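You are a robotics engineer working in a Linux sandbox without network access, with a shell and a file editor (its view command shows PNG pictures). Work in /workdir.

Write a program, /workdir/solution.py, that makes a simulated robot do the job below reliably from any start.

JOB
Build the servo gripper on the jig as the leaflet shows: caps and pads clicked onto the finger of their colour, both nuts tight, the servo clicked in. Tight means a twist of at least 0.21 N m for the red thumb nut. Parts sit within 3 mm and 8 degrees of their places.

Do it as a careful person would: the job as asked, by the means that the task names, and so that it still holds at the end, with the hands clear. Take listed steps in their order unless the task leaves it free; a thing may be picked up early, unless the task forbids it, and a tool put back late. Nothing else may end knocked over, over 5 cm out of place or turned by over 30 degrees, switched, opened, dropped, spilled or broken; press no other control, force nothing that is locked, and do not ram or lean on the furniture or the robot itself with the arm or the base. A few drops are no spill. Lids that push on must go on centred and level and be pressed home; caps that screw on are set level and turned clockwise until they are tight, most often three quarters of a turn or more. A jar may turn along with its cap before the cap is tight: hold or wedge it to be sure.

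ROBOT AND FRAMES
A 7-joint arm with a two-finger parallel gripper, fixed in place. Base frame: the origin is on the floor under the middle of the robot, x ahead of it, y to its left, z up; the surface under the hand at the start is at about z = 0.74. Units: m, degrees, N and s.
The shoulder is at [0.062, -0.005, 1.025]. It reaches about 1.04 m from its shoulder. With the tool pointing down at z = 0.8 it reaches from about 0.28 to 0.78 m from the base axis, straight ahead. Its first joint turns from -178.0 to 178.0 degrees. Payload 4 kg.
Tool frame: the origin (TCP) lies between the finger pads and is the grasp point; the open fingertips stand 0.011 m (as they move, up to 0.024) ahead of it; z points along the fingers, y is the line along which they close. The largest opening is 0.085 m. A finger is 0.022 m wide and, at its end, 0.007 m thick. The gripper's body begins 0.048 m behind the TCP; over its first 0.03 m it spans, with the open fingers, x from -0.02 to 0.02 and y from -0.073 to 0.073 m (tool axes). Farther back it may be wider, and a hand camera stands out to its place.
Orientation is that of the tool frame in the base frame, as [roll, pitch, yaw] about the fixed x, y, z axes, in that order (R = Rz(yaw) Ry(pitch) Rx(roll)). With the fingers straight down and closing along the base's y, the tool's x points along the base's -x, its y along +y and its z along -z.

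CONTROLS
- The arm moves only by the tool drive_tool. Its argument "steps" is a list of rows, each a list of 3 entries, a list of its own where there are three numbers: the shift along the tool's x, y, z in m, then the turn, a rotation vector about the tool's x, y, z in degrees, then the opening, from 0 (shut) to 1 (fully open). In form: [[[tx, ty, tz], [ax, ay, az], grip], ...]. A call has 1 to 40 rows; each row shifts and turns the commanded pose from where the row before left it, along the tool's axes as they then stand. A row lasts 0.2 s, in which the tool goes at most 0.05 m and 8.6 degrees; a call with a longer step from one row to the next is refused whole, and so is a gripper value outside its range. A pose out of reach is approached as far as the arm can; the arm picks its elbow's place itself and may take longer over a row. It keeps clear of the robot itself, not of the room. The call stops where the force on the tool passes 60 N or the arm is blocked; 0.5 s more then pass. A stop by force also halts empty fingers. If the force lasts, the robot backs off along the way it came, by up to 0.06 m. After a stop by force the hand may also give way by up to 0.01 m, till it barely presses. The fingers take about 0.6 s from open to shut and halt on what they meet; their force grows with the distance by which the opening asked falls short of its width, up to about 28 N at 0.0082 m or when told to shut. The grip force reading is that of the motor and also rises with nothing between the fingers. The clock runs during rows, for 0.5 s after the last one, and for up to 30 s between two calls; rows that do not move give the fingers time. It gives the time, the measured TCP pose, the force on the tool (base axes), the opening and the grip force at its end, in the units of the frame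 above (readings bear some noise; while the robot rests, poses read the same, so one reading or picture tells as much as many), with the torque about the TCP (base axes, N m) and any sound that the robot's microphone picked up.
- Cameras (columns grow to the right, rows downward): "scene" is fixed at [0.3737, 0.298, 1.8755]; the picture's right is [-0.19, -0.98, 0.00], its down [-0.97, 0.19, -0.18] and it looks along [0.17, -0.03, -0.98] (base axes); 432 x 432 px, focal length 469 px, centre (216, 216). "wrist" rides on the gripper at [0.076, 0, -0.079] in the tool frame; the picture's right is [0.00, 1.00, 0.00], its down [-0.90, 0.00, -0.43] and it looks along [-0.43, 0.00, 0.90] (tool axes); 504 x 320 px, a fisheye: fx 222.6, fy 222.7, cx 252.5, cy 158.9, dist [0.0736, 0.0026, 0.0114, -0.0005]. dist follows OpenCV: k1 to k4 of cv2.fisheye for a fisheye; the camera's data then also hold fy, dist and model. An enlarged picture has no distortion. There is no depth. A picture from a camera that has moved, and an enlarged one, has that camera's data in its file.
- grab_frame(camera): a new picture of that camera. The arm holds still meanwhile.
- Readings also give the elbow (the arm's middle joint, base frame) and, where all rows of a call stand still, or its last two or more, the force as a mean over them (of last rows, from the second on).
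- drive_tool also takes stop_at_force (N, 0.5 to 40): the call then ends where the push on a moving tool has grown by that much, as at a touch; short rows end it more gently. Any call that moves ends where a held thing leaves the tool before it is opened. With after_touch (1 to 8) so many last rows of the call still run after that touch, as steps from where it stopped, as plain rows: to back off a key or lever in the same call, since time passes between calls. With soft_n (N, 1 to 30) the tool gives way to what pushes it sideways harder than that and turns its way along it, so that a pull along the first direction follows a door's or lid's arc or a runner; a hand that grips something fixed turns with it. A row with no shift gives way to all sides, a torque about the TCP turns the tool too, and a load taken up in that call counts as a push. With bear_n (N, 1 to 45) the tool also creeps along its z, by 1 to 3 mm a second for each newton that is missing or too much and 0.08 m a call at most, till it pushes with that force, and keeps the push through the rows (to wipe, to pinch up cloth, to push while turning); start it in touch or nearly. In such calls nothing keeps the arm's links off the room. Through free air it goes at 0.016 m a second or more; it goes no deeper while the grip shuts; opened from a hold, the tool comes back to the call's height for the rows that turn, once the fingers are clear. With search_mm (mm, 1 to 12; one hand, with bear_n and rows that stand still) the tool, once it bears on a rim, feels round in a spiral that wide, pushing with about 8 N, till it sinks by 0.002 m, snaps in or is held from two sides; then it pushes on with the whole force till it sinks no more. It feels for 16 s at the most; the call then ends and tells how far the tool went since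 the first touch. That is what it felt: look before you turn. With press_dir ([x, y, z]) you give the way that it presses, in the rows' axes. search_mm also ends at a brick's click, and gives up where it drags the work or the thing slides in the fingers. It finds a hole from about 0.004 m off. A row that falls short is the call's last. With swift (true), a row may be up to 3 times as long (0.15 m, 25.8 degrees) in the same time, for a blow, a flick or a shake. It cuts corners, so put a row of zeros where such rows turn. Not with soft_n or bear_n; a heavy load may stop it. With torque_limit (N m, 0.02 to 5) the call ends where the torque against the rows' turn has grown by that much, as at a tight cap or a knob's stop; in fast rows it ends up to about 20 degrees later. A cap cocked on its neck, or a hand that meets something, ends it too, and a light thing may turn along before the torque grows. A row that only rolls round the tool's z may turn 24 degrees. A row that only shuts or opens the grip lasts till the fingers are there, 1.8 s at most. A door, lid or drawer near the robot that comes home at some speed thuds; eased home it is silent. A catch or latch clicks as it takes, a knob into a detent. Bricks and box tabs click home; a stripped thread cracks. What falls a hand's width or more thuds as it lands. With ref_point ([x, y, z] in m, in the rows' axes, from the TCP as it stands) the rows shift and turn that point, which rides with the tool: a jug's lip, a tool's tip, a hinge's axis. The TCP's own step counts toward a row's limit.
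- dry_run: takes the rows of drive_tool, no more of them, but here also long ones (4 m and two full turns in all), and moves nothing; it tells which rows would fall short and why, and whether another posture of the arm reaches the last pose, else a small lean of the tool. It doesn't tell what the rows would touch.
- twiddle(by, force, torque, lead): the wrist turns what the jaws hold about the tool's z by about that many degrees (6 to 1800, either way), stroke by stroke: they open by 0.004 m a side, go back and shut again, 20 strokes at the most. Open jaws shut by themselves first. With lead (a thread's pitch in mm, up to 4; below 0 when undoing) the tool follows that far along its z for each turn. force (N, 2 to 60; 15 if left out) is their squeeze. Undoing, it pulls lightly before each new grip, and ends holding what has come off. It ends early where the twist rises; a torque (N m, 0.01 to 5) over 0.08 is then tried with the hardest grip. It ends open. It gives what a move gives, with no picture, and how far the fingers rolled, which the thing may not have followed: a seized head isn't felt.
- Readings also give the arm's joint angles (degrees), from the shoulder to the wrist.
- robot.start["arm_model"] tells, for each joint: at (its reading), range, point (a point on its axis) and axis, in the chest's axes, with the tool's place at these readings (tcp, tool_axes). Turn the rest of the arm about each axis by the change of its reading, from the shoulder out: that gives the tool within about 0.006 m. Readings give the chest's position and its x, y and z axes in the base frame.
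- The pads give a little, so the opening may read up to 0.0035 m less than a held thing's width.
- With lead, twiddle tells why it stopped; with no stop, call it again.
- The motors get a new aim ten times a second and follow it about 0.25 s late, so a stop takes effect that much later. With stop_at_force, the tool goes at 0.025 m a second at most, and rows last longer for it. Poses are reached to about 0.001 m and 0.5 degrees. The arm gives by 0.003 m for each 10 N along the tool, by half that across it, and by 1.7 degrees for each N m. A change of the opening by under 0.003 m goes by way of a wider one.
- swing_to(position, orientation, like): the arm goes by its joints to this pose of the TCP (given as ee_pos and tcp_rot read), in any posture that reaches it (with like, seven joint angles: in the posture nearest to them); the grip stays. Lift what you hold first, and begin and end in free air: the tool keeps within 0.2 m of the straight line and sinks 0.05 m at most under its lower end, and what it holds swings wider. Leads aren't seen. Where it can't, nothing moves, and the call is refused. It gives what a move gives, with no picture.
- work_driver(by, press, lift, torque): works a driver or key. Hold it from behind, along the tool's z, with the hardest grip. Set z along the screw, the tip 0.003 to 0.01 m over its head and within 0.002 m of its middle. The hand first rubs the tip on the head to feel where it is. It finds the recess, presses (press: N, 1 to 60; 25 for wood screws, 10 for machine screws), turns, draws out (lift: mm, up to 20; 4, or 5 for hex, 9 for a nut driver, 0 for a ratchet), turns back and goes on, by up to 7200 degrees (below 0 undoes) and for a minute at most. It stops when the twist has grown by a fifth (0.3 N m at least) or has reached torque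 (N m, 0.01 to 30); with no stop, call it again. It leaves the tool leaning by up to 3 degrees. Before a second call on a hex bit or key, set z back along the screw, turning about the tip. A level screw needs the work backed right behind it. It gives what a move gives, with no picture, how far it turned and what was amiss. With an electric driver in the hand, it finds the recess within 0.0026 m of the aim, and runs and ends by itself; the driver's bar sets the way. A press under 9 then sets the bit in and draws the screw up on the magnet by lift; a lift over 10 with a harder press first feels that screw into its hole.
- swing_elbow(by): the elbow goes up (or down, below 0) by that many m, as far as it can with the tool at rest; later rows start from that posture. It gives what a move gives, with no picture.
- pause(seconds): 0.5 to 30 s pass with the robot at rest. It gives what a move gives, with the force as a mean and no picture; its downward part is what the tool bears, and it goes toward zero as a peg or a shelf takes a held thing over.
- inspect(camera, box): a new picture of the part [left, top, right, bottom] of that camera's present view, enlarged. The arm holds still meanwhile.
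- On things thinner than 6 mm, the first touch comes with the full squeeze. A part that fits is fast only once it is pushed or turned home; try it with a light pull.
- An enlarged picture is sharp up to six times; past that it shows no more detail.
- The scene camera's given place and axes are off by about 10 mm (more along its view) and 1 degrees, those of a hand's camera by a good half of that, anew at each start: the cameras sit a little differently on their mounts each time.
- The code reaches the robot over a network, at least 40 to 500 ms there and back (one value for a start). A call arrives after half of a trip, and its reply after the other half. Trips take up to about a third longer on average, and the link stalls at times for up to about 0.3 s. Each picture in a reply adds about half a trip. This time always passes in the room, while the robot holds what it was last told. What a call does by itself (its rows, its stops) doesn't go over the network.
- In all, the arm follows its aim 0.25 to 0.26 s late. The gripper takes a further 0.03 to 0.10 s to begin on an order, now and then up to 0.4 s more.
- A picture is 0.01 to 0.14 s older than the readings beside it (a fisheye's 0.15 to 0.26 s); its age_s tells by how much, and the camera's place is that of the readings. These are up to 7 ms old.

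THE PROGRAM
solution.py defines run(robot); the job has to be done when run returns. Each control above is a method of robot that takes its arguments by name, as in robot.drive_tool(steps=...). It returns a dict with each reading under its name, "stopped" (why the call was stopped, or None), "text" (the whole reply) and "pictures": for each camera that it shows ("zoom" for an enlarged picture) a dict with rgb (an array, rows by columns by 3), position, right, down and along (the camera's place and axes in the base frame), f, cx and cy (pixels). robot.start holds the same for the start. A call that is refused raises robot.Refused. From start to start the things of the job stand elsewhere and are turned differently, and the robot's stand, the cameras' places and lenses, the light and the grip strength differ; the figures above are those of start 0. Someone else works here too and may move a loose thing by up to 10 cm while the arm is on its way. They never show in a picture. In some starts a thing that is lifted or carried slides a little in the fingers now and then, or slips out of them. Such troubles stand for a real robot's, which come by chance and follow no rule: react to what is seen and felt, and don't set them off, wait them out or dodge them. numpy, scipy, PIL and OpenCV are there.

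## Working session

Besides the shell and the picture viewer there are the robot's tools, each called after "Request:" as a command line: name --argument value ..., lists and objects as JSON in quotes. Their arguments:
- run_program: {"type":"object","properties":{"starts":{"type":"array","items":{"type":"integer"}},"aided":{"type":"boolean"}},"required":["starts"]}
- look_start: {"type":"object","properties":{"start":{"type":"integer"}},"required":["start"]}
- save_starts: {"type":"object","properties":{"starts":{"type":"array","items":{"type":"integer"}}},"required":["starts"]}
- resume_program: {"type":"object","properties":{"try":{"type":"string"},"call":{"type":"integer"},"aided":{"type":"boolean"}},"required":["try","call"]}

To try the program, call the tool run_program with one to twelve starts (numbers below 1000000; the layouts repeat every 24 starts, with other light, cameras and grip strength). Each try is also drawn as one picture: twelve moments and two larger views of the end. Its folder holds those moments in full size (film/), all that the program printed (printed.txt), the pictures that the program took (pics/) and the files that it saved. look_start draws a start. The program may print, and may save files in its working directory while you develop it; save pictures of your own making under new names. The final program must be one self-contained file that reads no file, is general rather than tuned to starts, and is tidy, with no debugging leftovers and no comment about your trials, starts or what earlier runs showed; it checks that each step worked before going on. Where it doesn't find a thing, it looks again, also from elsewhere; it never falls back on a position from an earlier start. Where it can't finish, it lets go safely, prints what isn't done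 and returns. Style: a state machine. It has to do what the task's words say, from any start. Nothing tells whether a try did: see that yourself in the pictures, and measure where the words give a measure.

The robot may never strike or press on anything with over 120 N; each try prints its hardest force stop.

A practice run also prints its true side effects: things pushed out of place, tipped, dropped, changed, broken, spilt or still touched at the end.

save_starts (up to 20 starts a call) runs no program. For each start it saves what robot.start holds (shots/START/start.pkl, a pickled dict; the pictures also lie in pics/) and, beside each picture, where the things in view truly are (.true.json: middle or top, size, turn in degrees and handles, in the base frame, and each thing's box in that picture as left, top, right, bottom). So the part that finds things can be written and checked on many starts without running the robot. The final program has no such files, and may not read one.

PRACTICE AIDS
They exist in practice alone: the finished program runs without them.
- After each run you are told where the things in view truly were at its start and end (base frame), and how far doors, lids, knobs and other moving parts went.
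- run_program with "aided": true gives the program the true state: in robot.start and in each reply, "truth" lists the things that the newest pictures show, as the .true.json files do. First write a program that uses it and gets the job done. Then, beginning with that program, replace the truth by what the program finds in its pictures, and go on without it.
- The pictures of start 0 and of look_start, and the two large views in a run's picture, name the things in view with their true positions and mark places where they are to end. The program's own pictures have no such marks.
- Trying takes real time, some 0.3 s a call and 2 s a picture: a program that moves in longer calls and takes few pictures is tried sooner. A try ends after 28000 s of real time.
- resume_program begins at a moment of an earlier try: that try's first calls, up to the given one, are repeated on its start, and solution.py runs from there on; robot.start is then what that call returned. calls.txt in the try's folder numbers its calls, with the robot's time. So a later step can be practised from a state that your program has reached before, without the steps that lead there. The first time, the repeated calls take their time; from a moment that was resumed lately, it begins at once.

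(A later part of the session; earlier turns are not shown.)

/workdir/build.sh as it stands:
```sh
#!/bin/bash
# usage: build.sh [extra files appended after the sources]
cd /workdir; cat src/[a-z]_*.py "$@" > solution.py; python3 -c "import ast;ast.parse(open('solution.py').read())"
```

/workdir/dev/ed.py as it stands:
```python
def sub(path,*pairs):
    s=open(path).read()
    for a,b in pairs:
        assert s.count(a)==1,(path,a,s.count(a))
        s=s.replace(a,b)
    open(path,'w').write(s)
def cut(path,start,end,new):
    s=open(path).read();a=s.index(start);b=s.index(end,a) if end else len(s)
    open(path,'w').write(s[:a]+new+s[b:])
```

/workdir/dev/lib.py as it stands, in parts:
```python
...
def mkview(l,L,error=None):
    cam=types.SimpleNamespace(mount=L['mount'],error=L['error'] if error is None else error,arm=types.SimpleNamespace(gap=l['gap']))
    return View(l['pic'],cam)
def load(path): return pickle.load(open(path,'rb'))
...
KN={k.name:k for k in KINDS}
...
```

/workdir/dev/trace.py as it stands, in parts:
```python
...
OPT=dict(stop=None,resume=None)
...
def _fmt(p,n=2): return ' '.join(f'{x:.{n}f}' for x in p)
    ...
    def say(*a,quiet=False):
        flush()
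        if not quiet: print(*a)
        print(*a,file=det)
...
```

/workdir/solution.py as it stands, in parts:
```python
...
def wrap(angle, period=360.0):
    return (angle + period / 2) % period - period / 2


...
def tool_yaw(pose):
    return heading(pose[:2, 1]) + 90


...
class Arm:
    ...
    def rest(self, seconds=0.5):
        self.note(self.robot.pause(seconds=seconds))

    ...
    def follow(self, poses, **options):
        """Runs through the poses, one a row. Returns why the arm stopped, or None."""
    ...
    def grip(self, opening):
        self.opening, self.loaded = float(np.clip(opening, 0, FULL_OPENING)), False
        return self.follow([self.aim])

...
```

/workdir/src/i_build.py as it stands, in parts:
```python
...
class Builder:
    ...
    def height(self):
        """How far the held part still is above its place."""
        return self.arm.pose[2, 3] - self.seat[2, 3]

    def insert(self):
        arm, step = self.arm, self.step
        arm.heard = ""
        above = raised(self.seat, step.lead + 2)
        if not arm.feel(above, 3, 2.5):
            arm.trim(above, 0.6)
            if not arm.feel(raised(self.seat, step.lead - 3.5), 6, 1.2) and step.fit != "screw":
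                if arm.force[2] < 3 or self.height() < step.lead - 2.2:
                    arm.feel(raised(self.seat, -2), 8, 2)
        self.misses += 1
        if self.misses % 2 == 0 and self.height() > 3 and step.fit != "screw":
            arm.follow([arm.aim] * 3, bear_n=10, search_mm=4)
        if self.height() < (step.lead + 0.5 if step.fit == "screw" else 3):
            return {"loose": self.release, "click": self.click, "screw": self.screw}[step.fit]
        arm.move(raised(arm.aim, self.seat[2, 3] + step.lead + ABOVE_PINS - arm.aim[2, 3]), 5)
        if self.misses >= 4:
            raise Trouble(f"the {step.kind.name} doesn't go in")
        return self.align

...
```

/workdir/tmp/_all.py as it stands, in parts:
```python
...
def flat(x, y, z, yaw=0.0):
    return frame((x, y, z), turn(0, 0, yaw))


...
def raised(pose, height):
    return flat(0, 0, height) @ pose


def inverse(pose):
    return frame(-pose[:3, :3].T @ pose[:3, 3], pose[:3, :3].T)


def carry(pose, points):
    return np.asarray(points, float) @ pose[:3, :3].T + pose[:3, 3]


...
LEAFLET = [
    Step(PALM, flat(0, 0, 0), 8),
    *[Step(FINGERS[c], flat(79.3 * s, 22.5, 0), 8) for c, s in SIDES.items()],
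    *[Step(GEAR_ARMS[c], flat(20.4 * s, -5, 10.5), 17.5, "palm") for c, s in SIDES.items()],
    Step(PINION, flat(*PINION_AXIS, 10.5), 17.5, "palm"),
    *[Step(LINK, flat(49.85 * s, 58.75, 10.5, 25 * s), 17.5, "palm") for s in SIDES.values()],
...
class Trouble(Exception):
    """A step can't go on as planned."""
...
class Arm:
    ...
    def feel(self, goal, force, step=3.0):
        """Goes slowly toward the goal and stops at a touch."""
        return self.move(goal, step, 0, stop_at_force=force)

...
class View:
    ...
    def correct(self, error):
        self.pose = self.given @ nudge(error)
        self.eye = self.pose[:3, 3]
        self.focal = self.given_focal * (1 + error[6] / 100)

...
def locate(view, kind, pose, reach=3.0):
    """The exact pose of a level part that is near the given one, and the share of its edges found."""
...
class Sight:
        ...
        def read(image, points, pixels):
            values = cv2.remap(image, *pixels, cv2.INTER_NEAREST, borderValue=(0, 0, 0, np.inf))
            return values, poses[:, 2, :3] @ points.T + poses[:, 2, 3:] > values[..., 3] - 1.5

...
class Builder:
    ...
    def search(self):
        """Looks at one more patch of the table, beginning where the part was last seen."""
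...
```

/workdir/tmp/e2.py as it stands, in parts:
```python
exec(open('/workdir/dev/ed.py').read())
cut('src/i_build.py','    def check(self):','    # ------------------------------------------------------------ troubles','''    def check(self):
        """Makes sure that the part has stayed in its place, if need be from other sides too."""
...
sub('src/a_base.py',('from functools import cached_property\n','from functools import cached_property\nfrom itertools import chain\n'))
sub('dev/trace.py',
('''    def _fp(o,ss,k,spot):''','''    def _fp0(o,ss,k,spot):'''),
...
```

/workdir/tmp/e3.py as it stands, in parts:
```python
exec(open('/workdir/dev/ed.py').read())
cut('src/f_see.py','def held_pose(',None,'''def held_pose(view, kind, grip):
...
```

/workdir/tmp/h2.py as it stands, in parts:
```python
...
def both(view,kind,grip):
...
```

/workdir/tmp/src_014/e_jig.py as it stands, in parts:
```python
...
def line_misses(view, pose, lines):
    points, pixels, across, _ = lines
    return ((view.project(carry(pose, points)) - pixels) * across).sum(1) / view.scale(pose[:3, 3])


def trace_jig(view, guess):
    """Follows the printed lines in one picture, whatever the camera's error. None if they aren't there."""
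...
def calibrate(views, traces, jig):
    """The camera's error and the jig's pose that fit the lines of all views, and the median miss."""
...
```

```bash
cd /workdir && cat > tmp/e4.py <<'EOF'
exec(open('/workdir/dev/ed.py').read())
sub('src/i_build.py',('''                    arm.feel(raised(self.seat, -2), 8, 2)
        self.misses += 1
''','''                    arm.feel(raised(self.seat, -2), 8, 2)
        elif self.height() > step.lead + 3.5:
            raise Trouble(f"the {step.kind.name} touches too early")
        self.misses += 1
'''))
EOF
python3 tmp/e4.py; grep -n "calibrat\|jig z" runs/013_start1/detail.txt | head; python3 - <<'EOF'
import pickle,glob
for r in sorted(glob.glob('/workdir/runs/01[34]_start*')):
    S=pickle.load(open(r+'/snap0.pkl','rb'));print(r[-11:],S['frames']['jig'][:3,3].round(1),S['error'].round(2))
EOF
cat src/e_jig.py | sed -n 60,115p; awk 'length>120{print FILENAME":"FNR}' src/*.py
```

```text
3:  calibrate
/013_start0 [585.2 170.  748.1] [ -0.66   5.22 -15.17  -0.25   0.28  -0.55   0.17]
/013_start1 [363.9 392.5 746.9] [ 6.44  2.04  5.17 -0.31 -0.03  0.26  0.09]
/013_start3 [399.4 428.5 749.1] [-3.78 -0.87  4.9   0.17  0.04 -0.22  0.1 ]
/013_start4 [470.7 357.4 748.3] [ 1.   -2.64  2.36  0.26 -0.42 -0.11  0.19]
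/013_start5 [363.5 391.8 747.4] [ 5.22  2.63 -9.06 -0.26  0.26  0.16  0.16]
/013_start6 [470.  285.9 747.9] [-0.63 -5.94 13.44  0.06  0.1   0.49  0.14]
/014_start1 [363.8 392.5 747.7] [ 6.41  2.16  4.29 -0.36 -0.04  0.41  0.11]
014_start10 [435.  119.2 748.1] [-1.37  0.51  3.67 -0.13  0.2   0.13 -0.15]
014_start11 [435.2 393.3 747.7] [-4.61  3.   -8.85 -0.18  0.61  1.17  0.38]
/014_start2 [504.9 250.8 747.5] [ -0.49  -2.42 -10.82   0.29   0.18   0.39   0.05]
/014_start5 [363.5 392.  748.2] [ 4.8   3.26 -9.4  -0.17  0.32  0.19 -0.02]
/014_start7 [364.8 392.3 747.8] [10.85  2.16  7.83  0.02  0.14  0.28  0.13]
/014_start8 [434.  322.1 747.9] [-5.28  2.25  9.9  -0.02 -0.13 -0.42 -0.07]
/014_start9 [470.2 286.6 748. ] [-1.64  1.34  4.44 -0.51  0.96  0.1  -0.07]
        scores = np.sqrt(view.sample(strength, view.project(carry(pose, points) + shifts[:, None])) + 1e-4).mean(1)
        if scores.max() > best[0]:
            best = (scores.max(), flat(*shifts[scores.argmax()]) @ pose)
    return best


def find_lines(view, pose, reach):
    """The printed lines near where the pose has them: model points, their pixels and the pixels' normals."""
    points, normals = jig_lines()
    scale = view.scale(pose[:3, 3])
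    pixels, across, offsets, values, inside = view.profiles(
        np.log(view.rgb.sum(2) + 30), carry(pose, points), normals @ pose[:3, :3].T, reach * scale + 5)
    width = 2 * max(1.2, 0.6 * scale)
    ridge = ndimage.gaussian_filter1d(values, width, axis=1, order=2, mode="nearest", truncate=6) * width ** 2
    offset, strength = peaks(ridge[:, 8:-8], offsets[8:-8])
    inside &= ~view.pick(view.hand(10), pixels)
    good = inside & (strength > max(0.004, 0.25 * np.median(strength[inside]) if inside.any() else 0))
    return points[good], (pixels + offset[:, None] * across)[good], across[good], inside.sum()


def line_misses(view, pose, lines):
    points, pixels, across, _ = lines
    return ((view.project(carry(pose, points)) - pixels) * across).sum(1) / view.scale(pose[:3, 3])


def trace_jig(view, guess):
    """Follows the printed lines in one picture, whatever the camera's error. None if they aren't there."""
    pose = match_jig(view, guess)[1]
    for reach in (5, 3, 1.5, 1.5):
        lines = find_lines(view, pose, reach)
        if len(lines[0]) < 60:
            return None
        fit = least_squares(lambda x: np.r_[line_misses(view, pose @ nudge(x), lines), 0.02 * x], np.zeros(6),
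                            loss="cauchy", f_scale=reach / 4)
        pose = pose @ nudge(fit.x)
    close = np.abs(line_misses(view, pose, lines)) < 0.5
    return (pose, lines) if close.sum() > 0.7 * lines[3] else None


def calibrate(views, traces, jig):
    """The camera's error and the jig's pose that fit the lines of all views, and the median miss."""
    def misses(x):
        pose = jig @ flat(*x[7:])
        for view in views:
            view.correct(x[:7])
        lines = [line_misses(view, pose, trace) for view, trace in zip(views, traces)]
        return np.concatenate(lines + [0.03 * x[:3], 0.3 * x[3:6], 1.0 * x[6:7], [0.3 * (pose[2, 3] - jig[2, 3])]])

    fit = least_squares(misses, np.zeros(11), loss="soft_l1", f_scale=0.5)
    fit = least_squares(misses, fit.x, loss="cauchy", f_scale=0.25)
    return fit.x[:7], jig @ flat(*fit.x[7:]), np.median(np.abs(misses(fit.x)))
```

```bash
cd /workdir && ls shots | wc -l && python3 - <<'EOF'
import json,glob,collections
z=collections.defaultdict(set)
for f in glob.glob('/workdir/shots/*/pics/000_scene.true.json'):
    for t in json.load(open(f))['things']: z[t['name']].add(round(t['centre'][2],4))
for k,v in z.items(): print(k,sorted(v))
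EOF
ls shots; sed -n 1,58p src/e_jig.py
```

```text
12
black palm plate [0.759]
orange finger [0.754]
orange gear arm [0.745]
white link [0.745]
green finger [0.754]
green gear arm [0.745]
brass pinion [0.749]
blue cover plate [0.747]
metal spacer [0.746]
orange retaining cap [0.747]
orange fingertip pad [0.75]
green retaining cap [0.747]
green fingertip pad [0.75]
0
1
10
11
2
3
4
5
6
7
8
9

# ---------------------------------------------------------------- the jig and the camera's calibration

def greenness(rgb):
    level = np.log(rgb + 6)
    return level[..., 1] - (level[..., 0] + level[..., 2]) / 2


def jig_lines(spacing=5.0):
    finger = band(FINGER_SPINE + FINGER_ORIGIN, 12)
    lines = [along(outline, 0, spacing) for outline in (box((0, 0), 30, 95, 10), finger, mirrored(finger))]
    points, normals = (np.vstack(part) for part in zip(*lines))
    return points, np.stack([normals, np.cross((0, 0, 1), normals)], 1)


def jig_guesses(view):
    """Poses of pale patches that have the jig's size and the green table around them, the best first."""
    cell, size = 5.0, 240
    middle = view.ground(np.array(view.shape) / 2, TABLE_Z)[0, :2]
    places = (np.stack(np.meshgrid(np.arange(size), np.arange(size)), -1) - size / 2) * cell + middle
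    pixels = view.project(np.dstack([places, np.full((size, size), TABLE_Z + JIG_HEIGHT)]))
    colours = view.sample(cv2.GaussianBlur(view.rgb, (0, 0), 1), pixels)
    seen = (view.holds(pixels) & (view.sample(view.hand(12).astype(np.float32), pixels) < 0.5)).astype(np.float32)
    green = np.clip(greenness(colours), -0.1, 0.2) * seen
    outline = JIG_PLATE - JIG_PLATE.mean(0)
    scores, yaws = [], np.arange(0, 180, 4)
    for yaw in yaws:
        plate = np.zeros((85, 85), np.uint8)
        cv2.fillConvexPoly(plate, np.rint(outline @ turn(0, 0, yaw)[:2, :2].T / cell + 42).astype(np.int32), 1)
        means = []
        for zone in (grown(plate, -1) & ~grown(plate, -6), grown(plate, 6) & ~grown(plate, 1), grown(plate, -6)):
            kernel = zone.astype(np.float32) / zone.sum()
            share = cv2.filter2D(seen, -1, kernel, borderType=cv2.BORDER_CONSTANT)
            mean = cv2.filter2D(green, -1, kernel, borderType=cv2.BORDER_CONSTANT) / np.maximum(share, 0.5)
            means.append(np.where(share > 0.5, mean, np.nan))
        scores.append(np.nan_to_num(means[1] - np.maximum(means[0], means[2]), nan=-1))
    best, turned = np.max(scores, 0), yaws[np.argmax(scores, 0)]
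    guesses = []
    while best.max() > 0.03 and len(guesses) < 4:
        spot = np.unravel_index(best.argmax(), best.shape)
        guesses.append(flat(*places[spot], TABLE_Z + JIG_HEIGHT, turned[spot]))
        best[np.linalg.norm(places - places[spot], axis=2) < 120] = -1
    return guesses


def line_strength(view):
    level = np.log(view.rgb.min(2) + 10)
    ridge = cv2.morphologyEx(cv2.GaussianBlur(level, (0, 0), 0.7), cv2.MORPH_BLACKHAT, np.ones((7, 7), np.uint8))
    return np.clip(ridge, 0, 0.12) * ~view.hand(8)


def match_jig(view, guess, reach=24, angle=8):
    """The pose near the guess at which the printed outlines match the picture best."""
    points, _ = jig_lines(8.0)
    strength = cv2.GaussianBlur(line_strength(view).astype(np.float32), (0, 0), 1.2 * view.scale(guess[:3, 3]))
    shifts = np.array([(x, y, 0) for x in range(-reach, reach + 1, 2) for y in range(-reach, reach + 1, 2)])
    best = (-1, guess)
    for yaw in range(-angle, angle + 1):
```

```bash
cd /workdir && python3 - <<'EOF'
import re,glob,numpy as np,pickle
for r in sorted(glob.glob('runs/013_start*')):
    L=open(r+'/detail.txt').read().split('\n');zs=[]
    for i,l in enumerate(L):
        if l.startswith('  release') and 'STOP' in L[i-1] and 'snap' not in L[i-1] and 'twiddle' not in L[i-1]:
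            m=re.search(r'F\[\S+ \S+ (\S+)\].*rel\[\S+ \S+ (\S+)',L[i-1]);zs.append(-float(m[2])+0.0*float(m[1]))
    S=pickle.load(open(r+'/snap0.pkl','rb'));z=S['frames']['jig'][2,3]
    print(r,round(z,1),np.round(zs,1),'abs',round(z+np.median(zs),2))
EOF
```

```text
runs/013_start0 748.1 [] abs nan
runs/013_start1 746.9 [] abs nan
runs/013_start3 749.1 [-0.4 -0.9] abs 748.4
runs/013_start4 748.3 [] abs nan
runs/013_start5 747.4 [] abs nan
runs/013_start6 747.9 [] abs nan
numpy/_core/fromnumeric.py:3860: RuntimeWarning: Mean of empty slice.
  return _methods._mean(a, axis=axis, dtype=dtype,
numpy/_core/_methods.py:144: RuntimeWarning: invalid value encountered in scalar divide
  ret = ret.dtype.type(ret / rcount)
```

```bash
cd /workdir && for s in 1 3 0; do echo s$s; grep -B1 "^  release" runs/013_start$s/detail.txt | grep "#" | cut -c1-120 | head -20; done
```

```text
s1
   #53 117s d4 F[0.4 -0.9 3.9] Tz 0.07 g55.8 rel[-0.0 0.2 0.4 0.1 0.0 -0.0] aim[-0.0 0.2 -1.6 0.1 0.0 -0.0] q7 -27 
   #74 156s d4 F[-0.2 -1.7 6.7] Tz 0.03 g19.9 rel[0.5 0.1 -1.1 -0.1 -0.1 0.0] aim[0.5 0.1 -3.1 -0.1 -0.1 0.0] q7 -33 
   #95 194s d4 F[1.9 -1.3 5.2] Tz -0.01 g20.1 rel[0.2 -0.2 -1.1 -0.0 -0.3 0.0] aim[0.2 -0.2 -3.1 -0.0 -0.3 0.0] q7 -16 
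   #128 260s d8 F[-1.1 -1.3 5.3] Tz 0.08 g17.9 rel[-0.4 0.5 -1.0 0.1 0.5 -0.4] aim[-0.5 0.5 -3.0 0.1 0.5 -0.4] q7 23 
   #151 301s d8 F[-0.1 -1.6 6.5] Tz 0.02 g18.2 rel[0.3 0.2 -0.9 0.1 0.6 0.1] aim[0.2 0.2 -2.9 0.1 0.6 0.1] q7 -72 
   #172 338s d8 F[0.8 -1.4 7.0] Tz 0.01 g14.1 rel[0.7 -0.0 -0.9 0.0 -0.1 -0.1] aim[0.7 -0.0 -2.9 0.0 -0.1 -0.1] q7 -16 
   #195 379s d8 F[-0.2 -2.1 6.1] Tz -0.02 g17.8 rel[0.0 1.0 -1.3 0.0 0.2 0.2] aim[-0.0 1.0 -3.3 0.0 0.2 0.2] q7 28 
   #244 486s d8 F[1.8 -1.6 5.9] Tz -0.07 g18.0 rel[0.1 0.3 -1.3 -0.1 0.3 0.1] aim[0.1 0.3 -3.3 -0.1 0.3 0.1] q7 -55 
   #265 526s d6 F[-2.0 -2.5 14.0] Tz 0.04 g15.5 rel[0.5 -0.5 -0.5 -0.2 0.4 -0.0] aim[0.3 -0.5 -10.5 -0.2 0.4 -0.0] q7 -1
   #286 565s d6 F[-1.3 -1.9 14.7] Tz -0.01 g15.5 rel[0.9 -0.3 -0.7 -0.1 0.5 -0.1] aim[0.7 -0.3 -10.7 -0.1 0.5 -0.1] q7 -
   #310 605s d6 F[-2.4 -3.6 17.1] Tz 0.00 g15.9 rel[1.3 0.1 0.1 0.3 0.3 0.3] aim[1.3 0.1 -9.9 0.3 0.3 0.3] q7 -4 heard: 
   #335 649s d6 F[-2.0 -6.5 16.7] Tz 0.01 g15.7 rel[1.5 -0.2 -0.9 -0.1 0.3 0.2] aim[1.5 -0.2 -10.9 -0.1 0.3 0.2] q7 -4 h
   #359 691s d6 F[-2.6 -2.7 17.5] Tz 0.01 g15.9 rel[0.7 0.5 -0.7 0.0 0.4 0.0] aim[0.6 0.5 -10.7 0.0 0.4 0.0] q7 2 heard:
   #397 758s d6 F[-2.8 -1.6 17.4] Tz -0.03 g16.1 rel[1.1 0.0 -1.2 -0.0 0.1 0.1] aim[1.1 0.0 -11.2 -0.0 0.1 0.1] q7 0 hea
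   #416 796s d14 F[0.8 -0.2 4.7] Tz 0.03 g16.2 rel[0.2 0.2 -0.9 -0.3 0.1 0.0] aim[0.2 0.2 -2.9 -0.3 0.1 0.0] q7 -8 
   #436 834s d14 F[1.6 0.5 6.9] Tz -0.01 g16.0 rel[-0.2 0.6 -0.7 0.1 0.3 0.0] aim[-0.2 0.6 -2.7 0.1 0.3 0.0] q7 -0 
   #457 873s d8 F[-0.7 0.6 2.3] Tz -0.01 g55.8 rel[0.1 0.8 0.5 0.2 -0.2 0.1] aim[0.1 0.8 -1.5 0.2 -0.2 0.1] q7 -11 
   #507 1018s twiddle F[0.4 0.4 -0.6] Tz 0.00 g41.3 rel[-1.9 1.2 0.1 0.1 -0.3 -2.0] aim[0.0 0.0 0.0 0.0 0.0 0.0] q7 -5 f
s3
   #55 102s d4 F[-0.7 -0.1 3.1] Tz 0.07 g56.4 rel[-0.3 0.1 0.6 0.1 0.1 0.1] aim[-0.3 0.1 -1.4 0.1 0.1 0.1] q7 5 
   #77 139s d4 F[-0.5 -1.3 2.6] Tz -0.04 g20.1 rel[-0.4 0.1 0.6 0.0 0.4 -0.0] aim[-0.4 0.1 -1.4 0.0 0.4 -0.0] q7 -5 
   #99 173s d4 F[-0.6 -0.5 3.7] Tz 0.00 g19.8 rel[-0.6 -0.0 0.7 0.0 0.0 -0.1] aim[-0.6 -0.0 -1.3 0.0 0.0 -0.1] q7 12 
   #132 229s d8 F[0.0 -1.9 3.2] Tz 0.00 g18.4 rel[-0.1 -0.3 0.8 0.2 0.1 0.1] aim[-0.1 -0.3 -1.2 0.2 0.1 0.1] q7 -99 
   #155 268s d8 F[-0.6 -0.6 1.9] Tz -0.01 g17.9 rel[0.3 -0.2 0.3 0.3 0.1 -0.2] aim[0.4 -0.2 -1.7 0.3 0.1 -0.2] q7 -45 
   #177 302s d8 F[-0.7 -0.2 -0.3] Tz 0.01 g14.0 rel[-0.4 -0.0 1.0 0.1 -0.3 -0.2] aim[-0.4 -0.0 -1.0 0.1 -0.3 -0.2] q7 15
   #211 353s d3 F[-0.7 -1.0 0.8] Tz 0.01 g17.8 rel[-0.7 -0.9 0.7 -0.4 -0.4 -0.8] aim[0.0 0.0 0.0 0.0 0.0 0.0] q7 55 the 
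   #248 412s d8 F[1.5 0.5 3.0] Tz -0.03 g17.8 rel[-0.6 -0.3 0.7 0.2 -0.0 -0.3] aim[-0.6 -0.3 -1.3 0.2 -0.0 -0.3] q7 -51 
   #270 447s d6 F[-5.1 -7.1 11.7] Tz 0.04 g15.7 rel[-1.1 -0.1 0.9 -0.0 -0.3 0.1] aim[-1.2 -0.1 -9.1 -0.0 -0.3 0.1] q7 -6
   #316 518s d6 F[-3.4 -4.5 12.9] Tz 0.00 g15.6 rel[0.6 0.9 -0.2 0.1 0.6 -0.3] aim[0.2 0.9 -10.2 0.1 0.6 -0.3] q7 6 
   #339 557s d7 F[-2.4 -1.7 0.7] Tz -0.01 g15.8 rel[-0.8 0.2 0.4 0.1 -0.3 -0.1] aim[0.0 0.0 0.0 0.0 0.0 0.0] q7 11 STOP7
   #379 619s d7 F[-3.4 -8.7 13.1] Tz 0.02 g16.0 rel[-1.2 -0.1 0.8 0.1 -0.1 0.3] aim[-1.2 -0.1 -9.2 0.1 -0.1 0.3] q7 6 
   #401 652s d7 F[-3.5 -5.3 15.3] Tz 0.01 g15.9 rel[-0.3 -0.2 0.3 -0.1 -0.0 -0.2] aim[-0.3 -0.2 -9.7 -0.1 -0.0 -0.2] q7 
   #423 688s d6 F[-3.5 -4.7 14.8] Tz -0.02 g15.9 rel[-0.2 0.3 0.6 -0.2 -0.1 -0.1] aim[-0.1 0.3 -9.4 -0.2 -0.1 -0.1] q7 6
   #456 740s d14 F[-0.9 -1.5 4.8] Tz 0.00 g16.0 rel[-0.1 1.2 0.0 0.2 0.2 -0.1] aim[-0.2 1.2 -2.0 0.2 0.2 -0.1] q7 -0 
   #495 804s d14 F[-1.0 -1.4 6.2] Tz 0.05 g15.9 rel[-0.6 -0.4 0.0 0.3 -0.2 -0.0] aim[-0.7 -0.4 -2.0 0.3 -0.2 -0.0] q7 8 
   #515 844s d8 F[0.2 -1.8 3.4] Tz 0.01 g55.9 rel[0.1 0.0 0.6 -0.2 -0.1 -0.1] aim[0.1 0.0 -1.4 -0.2 -0.1 -0.1] q7 -6 
   #567 977s twiddle F[0.8 0.7 0.3] Tz 0.00 g41.4 rel[-2.1 0.6 1.4 0.2 -0.3 -36.4] aim[0.0 0.0 0.0 0.0 0.0 0.0] q7 5 fin
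   #627 1132s twiddle F[0.5 -0.7 0.3] Tz 0.01 g41.4 rel[-1.5 0.7 0.9 0.3 -0.7 -110.4] aim[0.0 0.0 0.0 0.0 0.0 0.0] q7 84
   #656 1179s d7 F[-1.0 -0.7 0.7] Tz -0.02 g28.2 rel[-1.9 0.7 0.9 0.1 0.5 0.2] aim[0.0 0.0 0.0 0.0 0.0 0.0] q7 -2 STOP7
s0
   #54 116s d4 F[1.2 0.1 1.1] Tz 0.03 g55.9 rel[-0.1 -0.0 -0.0 -0.1 -0.2 0.2] aim[-0.1 -0.0 -2.0 -0.1 -0.2 0.2] q7 -12 
   #92 179s d4 F[1.9 -0.2 2.4] Tz 0.03 g20.1 rel[0.3 0.1 -0.4 -0.0 0.1 -0.1] aim[0.3 0.1 -2.4 -0.0 0.1 -0.1] q7 -17 
   #125 234s d4 F[-2.9 -0.6 4.0] Tz -0.04 g19.9 rel[0.1 -0.2 -0.1 0.1 -0.4 -0.0] aim[0.1 -0.2 -2.1 0.1 -0.4 -0.0] q7 28 
   #163 297s d8 F[-3.8 -0.6 2.2] Tz 0.01 g17.7 rel[0.3 0.2 0.0 -0.2 -0.1 -0.0] aim[0.3 0.2 -2.0 -0.2 -0.1 -0.0] q7 38 
   #187 336s d8 F[3.8 -0.7 1.5] Tz 0.09 g18.0 rel[0.2 0.1 0.2 0.5 -0.1 -0.0] aim[0.2 0.1 -1.8 0.5 -0.1 -0.0] q7 -61 
   #210 372s d8 F[1.8 -0.9 1.4] Tz 0.02 g13.6 rel[-0.4 0.4 0.1 0.0 0.3 -0.1] aim[-0.4 0.4 -1.9 0.0 0.3 -0.1] q7 8 
   #230 410s d8 F[-0.1 -1.1 4.2] Tz 0.03 g18.0 rel[-0.1 0.0 0.2 0.1 -0.1 0.1] aim[-0.1 0.0 -1.8 0.1 -0.1 0.1] q7 41 
   #268 502s d8 F[0.3 -2.1 2.6] Tz 0.11 g17.9 rel[0.0 0.1 0.4 0.1 -0.2 -0.0] aim[0.0 0.1 -1.6 0.1 -0.2 -0.0] q7 -67 
   #290 539s d6 F[-3.0 -3.0 12.9] Tz 0.13 g15.7 rel[0.0 0.0 0.2 -0.3 0.2 -0.0] aim[-0.1 0.0 -9.8 -0.3 0.2 -0.0] q7 -17 
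   #312 574s d6 F[-2.9 -1.3 13.6] Tz 0.02 g15.7 rel[0.7 0.8 0.1 -0.0 0.2 0.1] aim[0.7 0.8 -9.9 -0.0 0.2 0.1] q7 -9 
   #335 612s d6 F[-3.4 -2.0 13.8] Tz -0.01 g16.0 rel[0.5 -0.4 -0.4 0.2 0.1 -0.4] aim[0.4 -0.4 -10.4 0.2 0.1 -0.4] q7 3 h
   #375 675s d6 F[-6.7 -4.4 15.5] Tz 0.01 g16.1 rel[0.9 -0.0 -0.4 -0.0 -0.2 0.0] aim[0.9 -0.0 -10.4 -0.0 -0.2 0.0] q7 -6
   #397 708s d6 F[-5.3 -0.6 16.5] Tz -0.04 g16.1 rel[0.5 0.6 -0.4 0.0 -0.1 0.0] aim[0.4 0.6 -10.4 0.0 -0.1 0.0] q7 6 hea
   #419 742s d6 F[-4.9 -0.8 16.4] Tz -0.01 g15.8 rel[0.5 0.6 -0.0 0.0 0.3 0.2] aim[0.6 0.5 -10.0 0.0 0.3 0.2] q7 5 heard
   #440 777s d14 F[-1.4 -0.3 3.0] Tz 0.04 g16.3 rel[0.6 -1.2 0.3 0.1 -0.0 0.1] aim[0.6 -1.2 -1.7 0.1 -0.0 0.1] q7 -2 
   #461 810s d14 F[0.7 -0.3 3.0] Tz -0.02 g15.8 rel[-0.3 0.1 0.5 0.0 0.3 0.1] aim[-0.4 0.1 -1.5 0.0 0.3 0.1] q7 -8 
   #485 854s d8 F[-0.9 -3.4 2.7] Tz 0.25 g55.7 rel[0.4 0.2 0.4 -0.1 -0.1 -0.2] aim[0.4 0.2 -1.6 -0.1 -0.1 -0.2] q7 -23 
   #538 996s twiddle F[0.6 0.2 0.2] Tz 0.00 g41.1 rel[-1.4 1.1 0.4 0.0 -0.2 -13.6] aim[0.0 0.0 0.0 0.0 0.0 0.0] q7 1 fin
   #591 1133s twiddle F[0.5 -1.0 -0.5] Tz -0.01 g40.9 rel[-0.9 1.2 0.5 0.1 0.1 -16.0] aim[0.0 0.0 0.0 0.0 0.0 0.0] q7 -9
   #614 1171s d6 F[-2.4 -3.2 15.4] Tz 0.01 g28.0 rel[-0.0 0.7 0.7 -0.1 0.3 0.1] aim[-0.1 0.7 -9.3 -0.1 0.3 0.1] q7 -19 h
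```

```bash
cd /workdir && cat > tmp/e5.py <<'EOF'
exec(open('/workdir/dev/ed.py').read())
cut('src/e_jig.py','def calibrate(',None,'''def calibrate(views, traces, jig):
    """The camera's error and the jig's pose that fit the lines of all views, and the median miss."""
    def moved(x):
        return jig @ flat(x[7], x[8], 0, x[9])

    def misses(x):
        for view in views:
            view.correct(x[:7])
        lines = [line_misses(view, moved(x), trace) for view, trace in zip(views, traces)]
        return np.concatenate(lines + [0.03 * x[:3], 0.3 * x[3:6], x[6:7]])

    fit = least_squares(misses, np.zeros(10), loss="soft_l1", f_scale=0.5)
    fit = least_squares(misses, fit.x, loss="cauchy", f_scale=0.25)
    return fit.x[:7], moved(fit.x), np.median(np.abs(misses(fit.x)))
''')
EOF
python3 tmp/e5.py; cat > tmp/h6.py <<'EOF'
__name__='x'
exec(open('/workdir/tmp/h2.py').read())
for r in ('013_start0','013_start1','013_start3','013_start4','013_start5','013_start6'):
    L=load(f'runs/{r}/log.pkl');jig=L['jig'].copy();jig[2,3]=748
    vs=[mkview(l,L) for l in L['log'] if l['tag']=='calibrate'];tr=[trace_jig(v,jig) for v in vs]
    err,j,miss=calibrate([v for v,t in zip(vs,tr) if t],[t[1] for t in tr if t],jig)
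    print(r,(err-L['error']).round(2),(j[:3,3]-L['jig'][:3,3]).round(2),round(miss,3))
    for e in (L['error'],err):
        R=[];C=[]
        for rr,i,n,l,LL in data:
            if rr!=r or KN[n].radius>30 and n!='palm': continue
            k=KN[n];v=mkview(l,LL,e);f,s,piv=both(v,k,l['grip'])
            R.append(np.r_[(carry(inverse(v.tool)@f[0],k.middle)-carry(l['grip'],k.middle))[:2],(carry(inverse(v.tool)@s[0],k.middle)-carry(l['grip'],k.middle))[2],f[1]])
        for l in L['log']:
            if l['tag']=='check':
                k=LEAFLET[l['step']].kind;v=mkview(l,L,e);pl=l['place'] if e is L['error'] else j@inverse(L['jig'])@l['place']
                p,s=locate(v,k,pl);C.append(np.r_[(inverse(v.tool)@p)[:2,3]-(inverse(v.tool)@pl)[:2,3],s])
        print('   held x y z share',np.mean(R,0).round(2),'check',np.median(C,0).round(2),'min share',np.min(C,0)[2].round(2))
    del L
EOF
time python3 tmp/h6.py
```

```text
013_start0 [-0.03 -0.1   0.09 -0.01  0.01  0.01  0.01] [ 0.01  0.   -0.12] 0.062
   held x y z share [ 0.19 -0.34  0.61  0.95] check [ 0.01 -0.1   0.85] min share 0.59
   held x y z share [ 0.29 -0.36  0.72  0.94] check [ 0.02 -0.12  0.85] min share 0.59
013_start1 [ 0.17  0.66 -0.83  0.05 -0.03 -0.03 -0.07] [-0.03 -0.06  1.07] 0.072
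   held x y z share [ 0.46 -0.16  1.74  0.87] check [-0.18 -0.31  0.87] min share 0.75
   held x y z share [-0.39 -0.06  0.7   0.9 ] check [-0.2  -0.21  0.86] min share 0.77
013_start3 [-0.24 -0.75  0.8  -0.07  0.05 -0.    0.07] [ 0.08  0.06 -1.05] 0.07
   held x y z share [-0.48 -0.63 -0.21  0.92] check [ 0.13 -0.32  0.86] min share 0.63
   held x y z share [ 0.28 -0.81  0.67  0.89] check [ 0.15 -0.41  0.85] min share 0.6
013_start4 [-0.08 -0.23  0.27 -0.02  0.02 -0.01  0.02] [ 0.02  0.01 -0.34] 0.057
   held x y z share [-0.35 -0.35  0.26  0.92] check [0.05 0.01 0.86] min share 0.57
   held x y z share [-0.1  -0.35  0.59  0.91] check [ 0.09 -0.01  0.86] min share 0.59
013_start5 [ 0.15  0.44 -0.47  0.04 -0.03 -0.01 -0.05] [-0.03 -0.04  0.64] 0.073
   held x y z share [0.53 0.09 1.08 0.89] check [-0.38 -0.11  0.86] min share 0.71
   held x y z share [0.11 0.15 0.48 0.93] check [-0.38 -0.03  0.85] min share 0.73
013_start6 [ 0.01  0.04 -0.05  0.   -0.    0.   -0.01] [-0.   -0.    0.06] 0.06
   held x y z share [-0.18  0.02  0.54  0.88] check [-0.06 -0.26  0.85] min share 0.63
   held x y z share [-0.22  0.02  0.48  0.89] check [-0.06 -0.27  0.85] min share 0.62
real	1m55.619s
user	1m54.230s
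sys	0m6.010s
```

```bash
cd /workdir && cat > tmp/e6.py <<'EOF'
exec(open('/workdir/dev/ed.py').read())
sub('dev/trace.py',("    QUIET=(","""    if OPT.get('nuttest'):
        _t=B.tighten
        def tighten():
            o=_t();a=B.arm;a.grip(0);a.rest(1);T=[a.torque[2]];y0=tool_yaw(a.pose);Y=[]
            way=-1 if len(B.todo)==3 else 1
            for _ in range(8):
                a.follow([a.aim@flat(0,0,0,1.5*way)]);a.rest(0.5);T.append(a.torque[2]);Y.append(wrap(tool_yaw(a.pose)-y0))
                if way>0 and abs(T[-1])>0.4: break
            say('    NUTTEST way',way,'T',_fmt(T),'yaw',_fmt(Y,1));a.grip(36);return _t()
        B.tighten=tighten
    QUIET=("""))
EOF
python3 tmp/e6.py; sed -i '$d' dev/opt.py; echo "OPT.update(stress=0.45,chars=110,nuttest=1,seed=3)" >> dev/opt.py; cat dev/opt.py; ./build.sh dev/trace.py; python3 -m pyflakes solution.py 2>/dev/null | head
```

```text
STATES='find_jig calibrate survey search look_round examine rescue unwind choose approach pick park carry_over align insert click screw tighten release check finish lost recover give_up'.split()
OPT.update(stress=0.45,chars=110,nuttest=1,seed=3)
```

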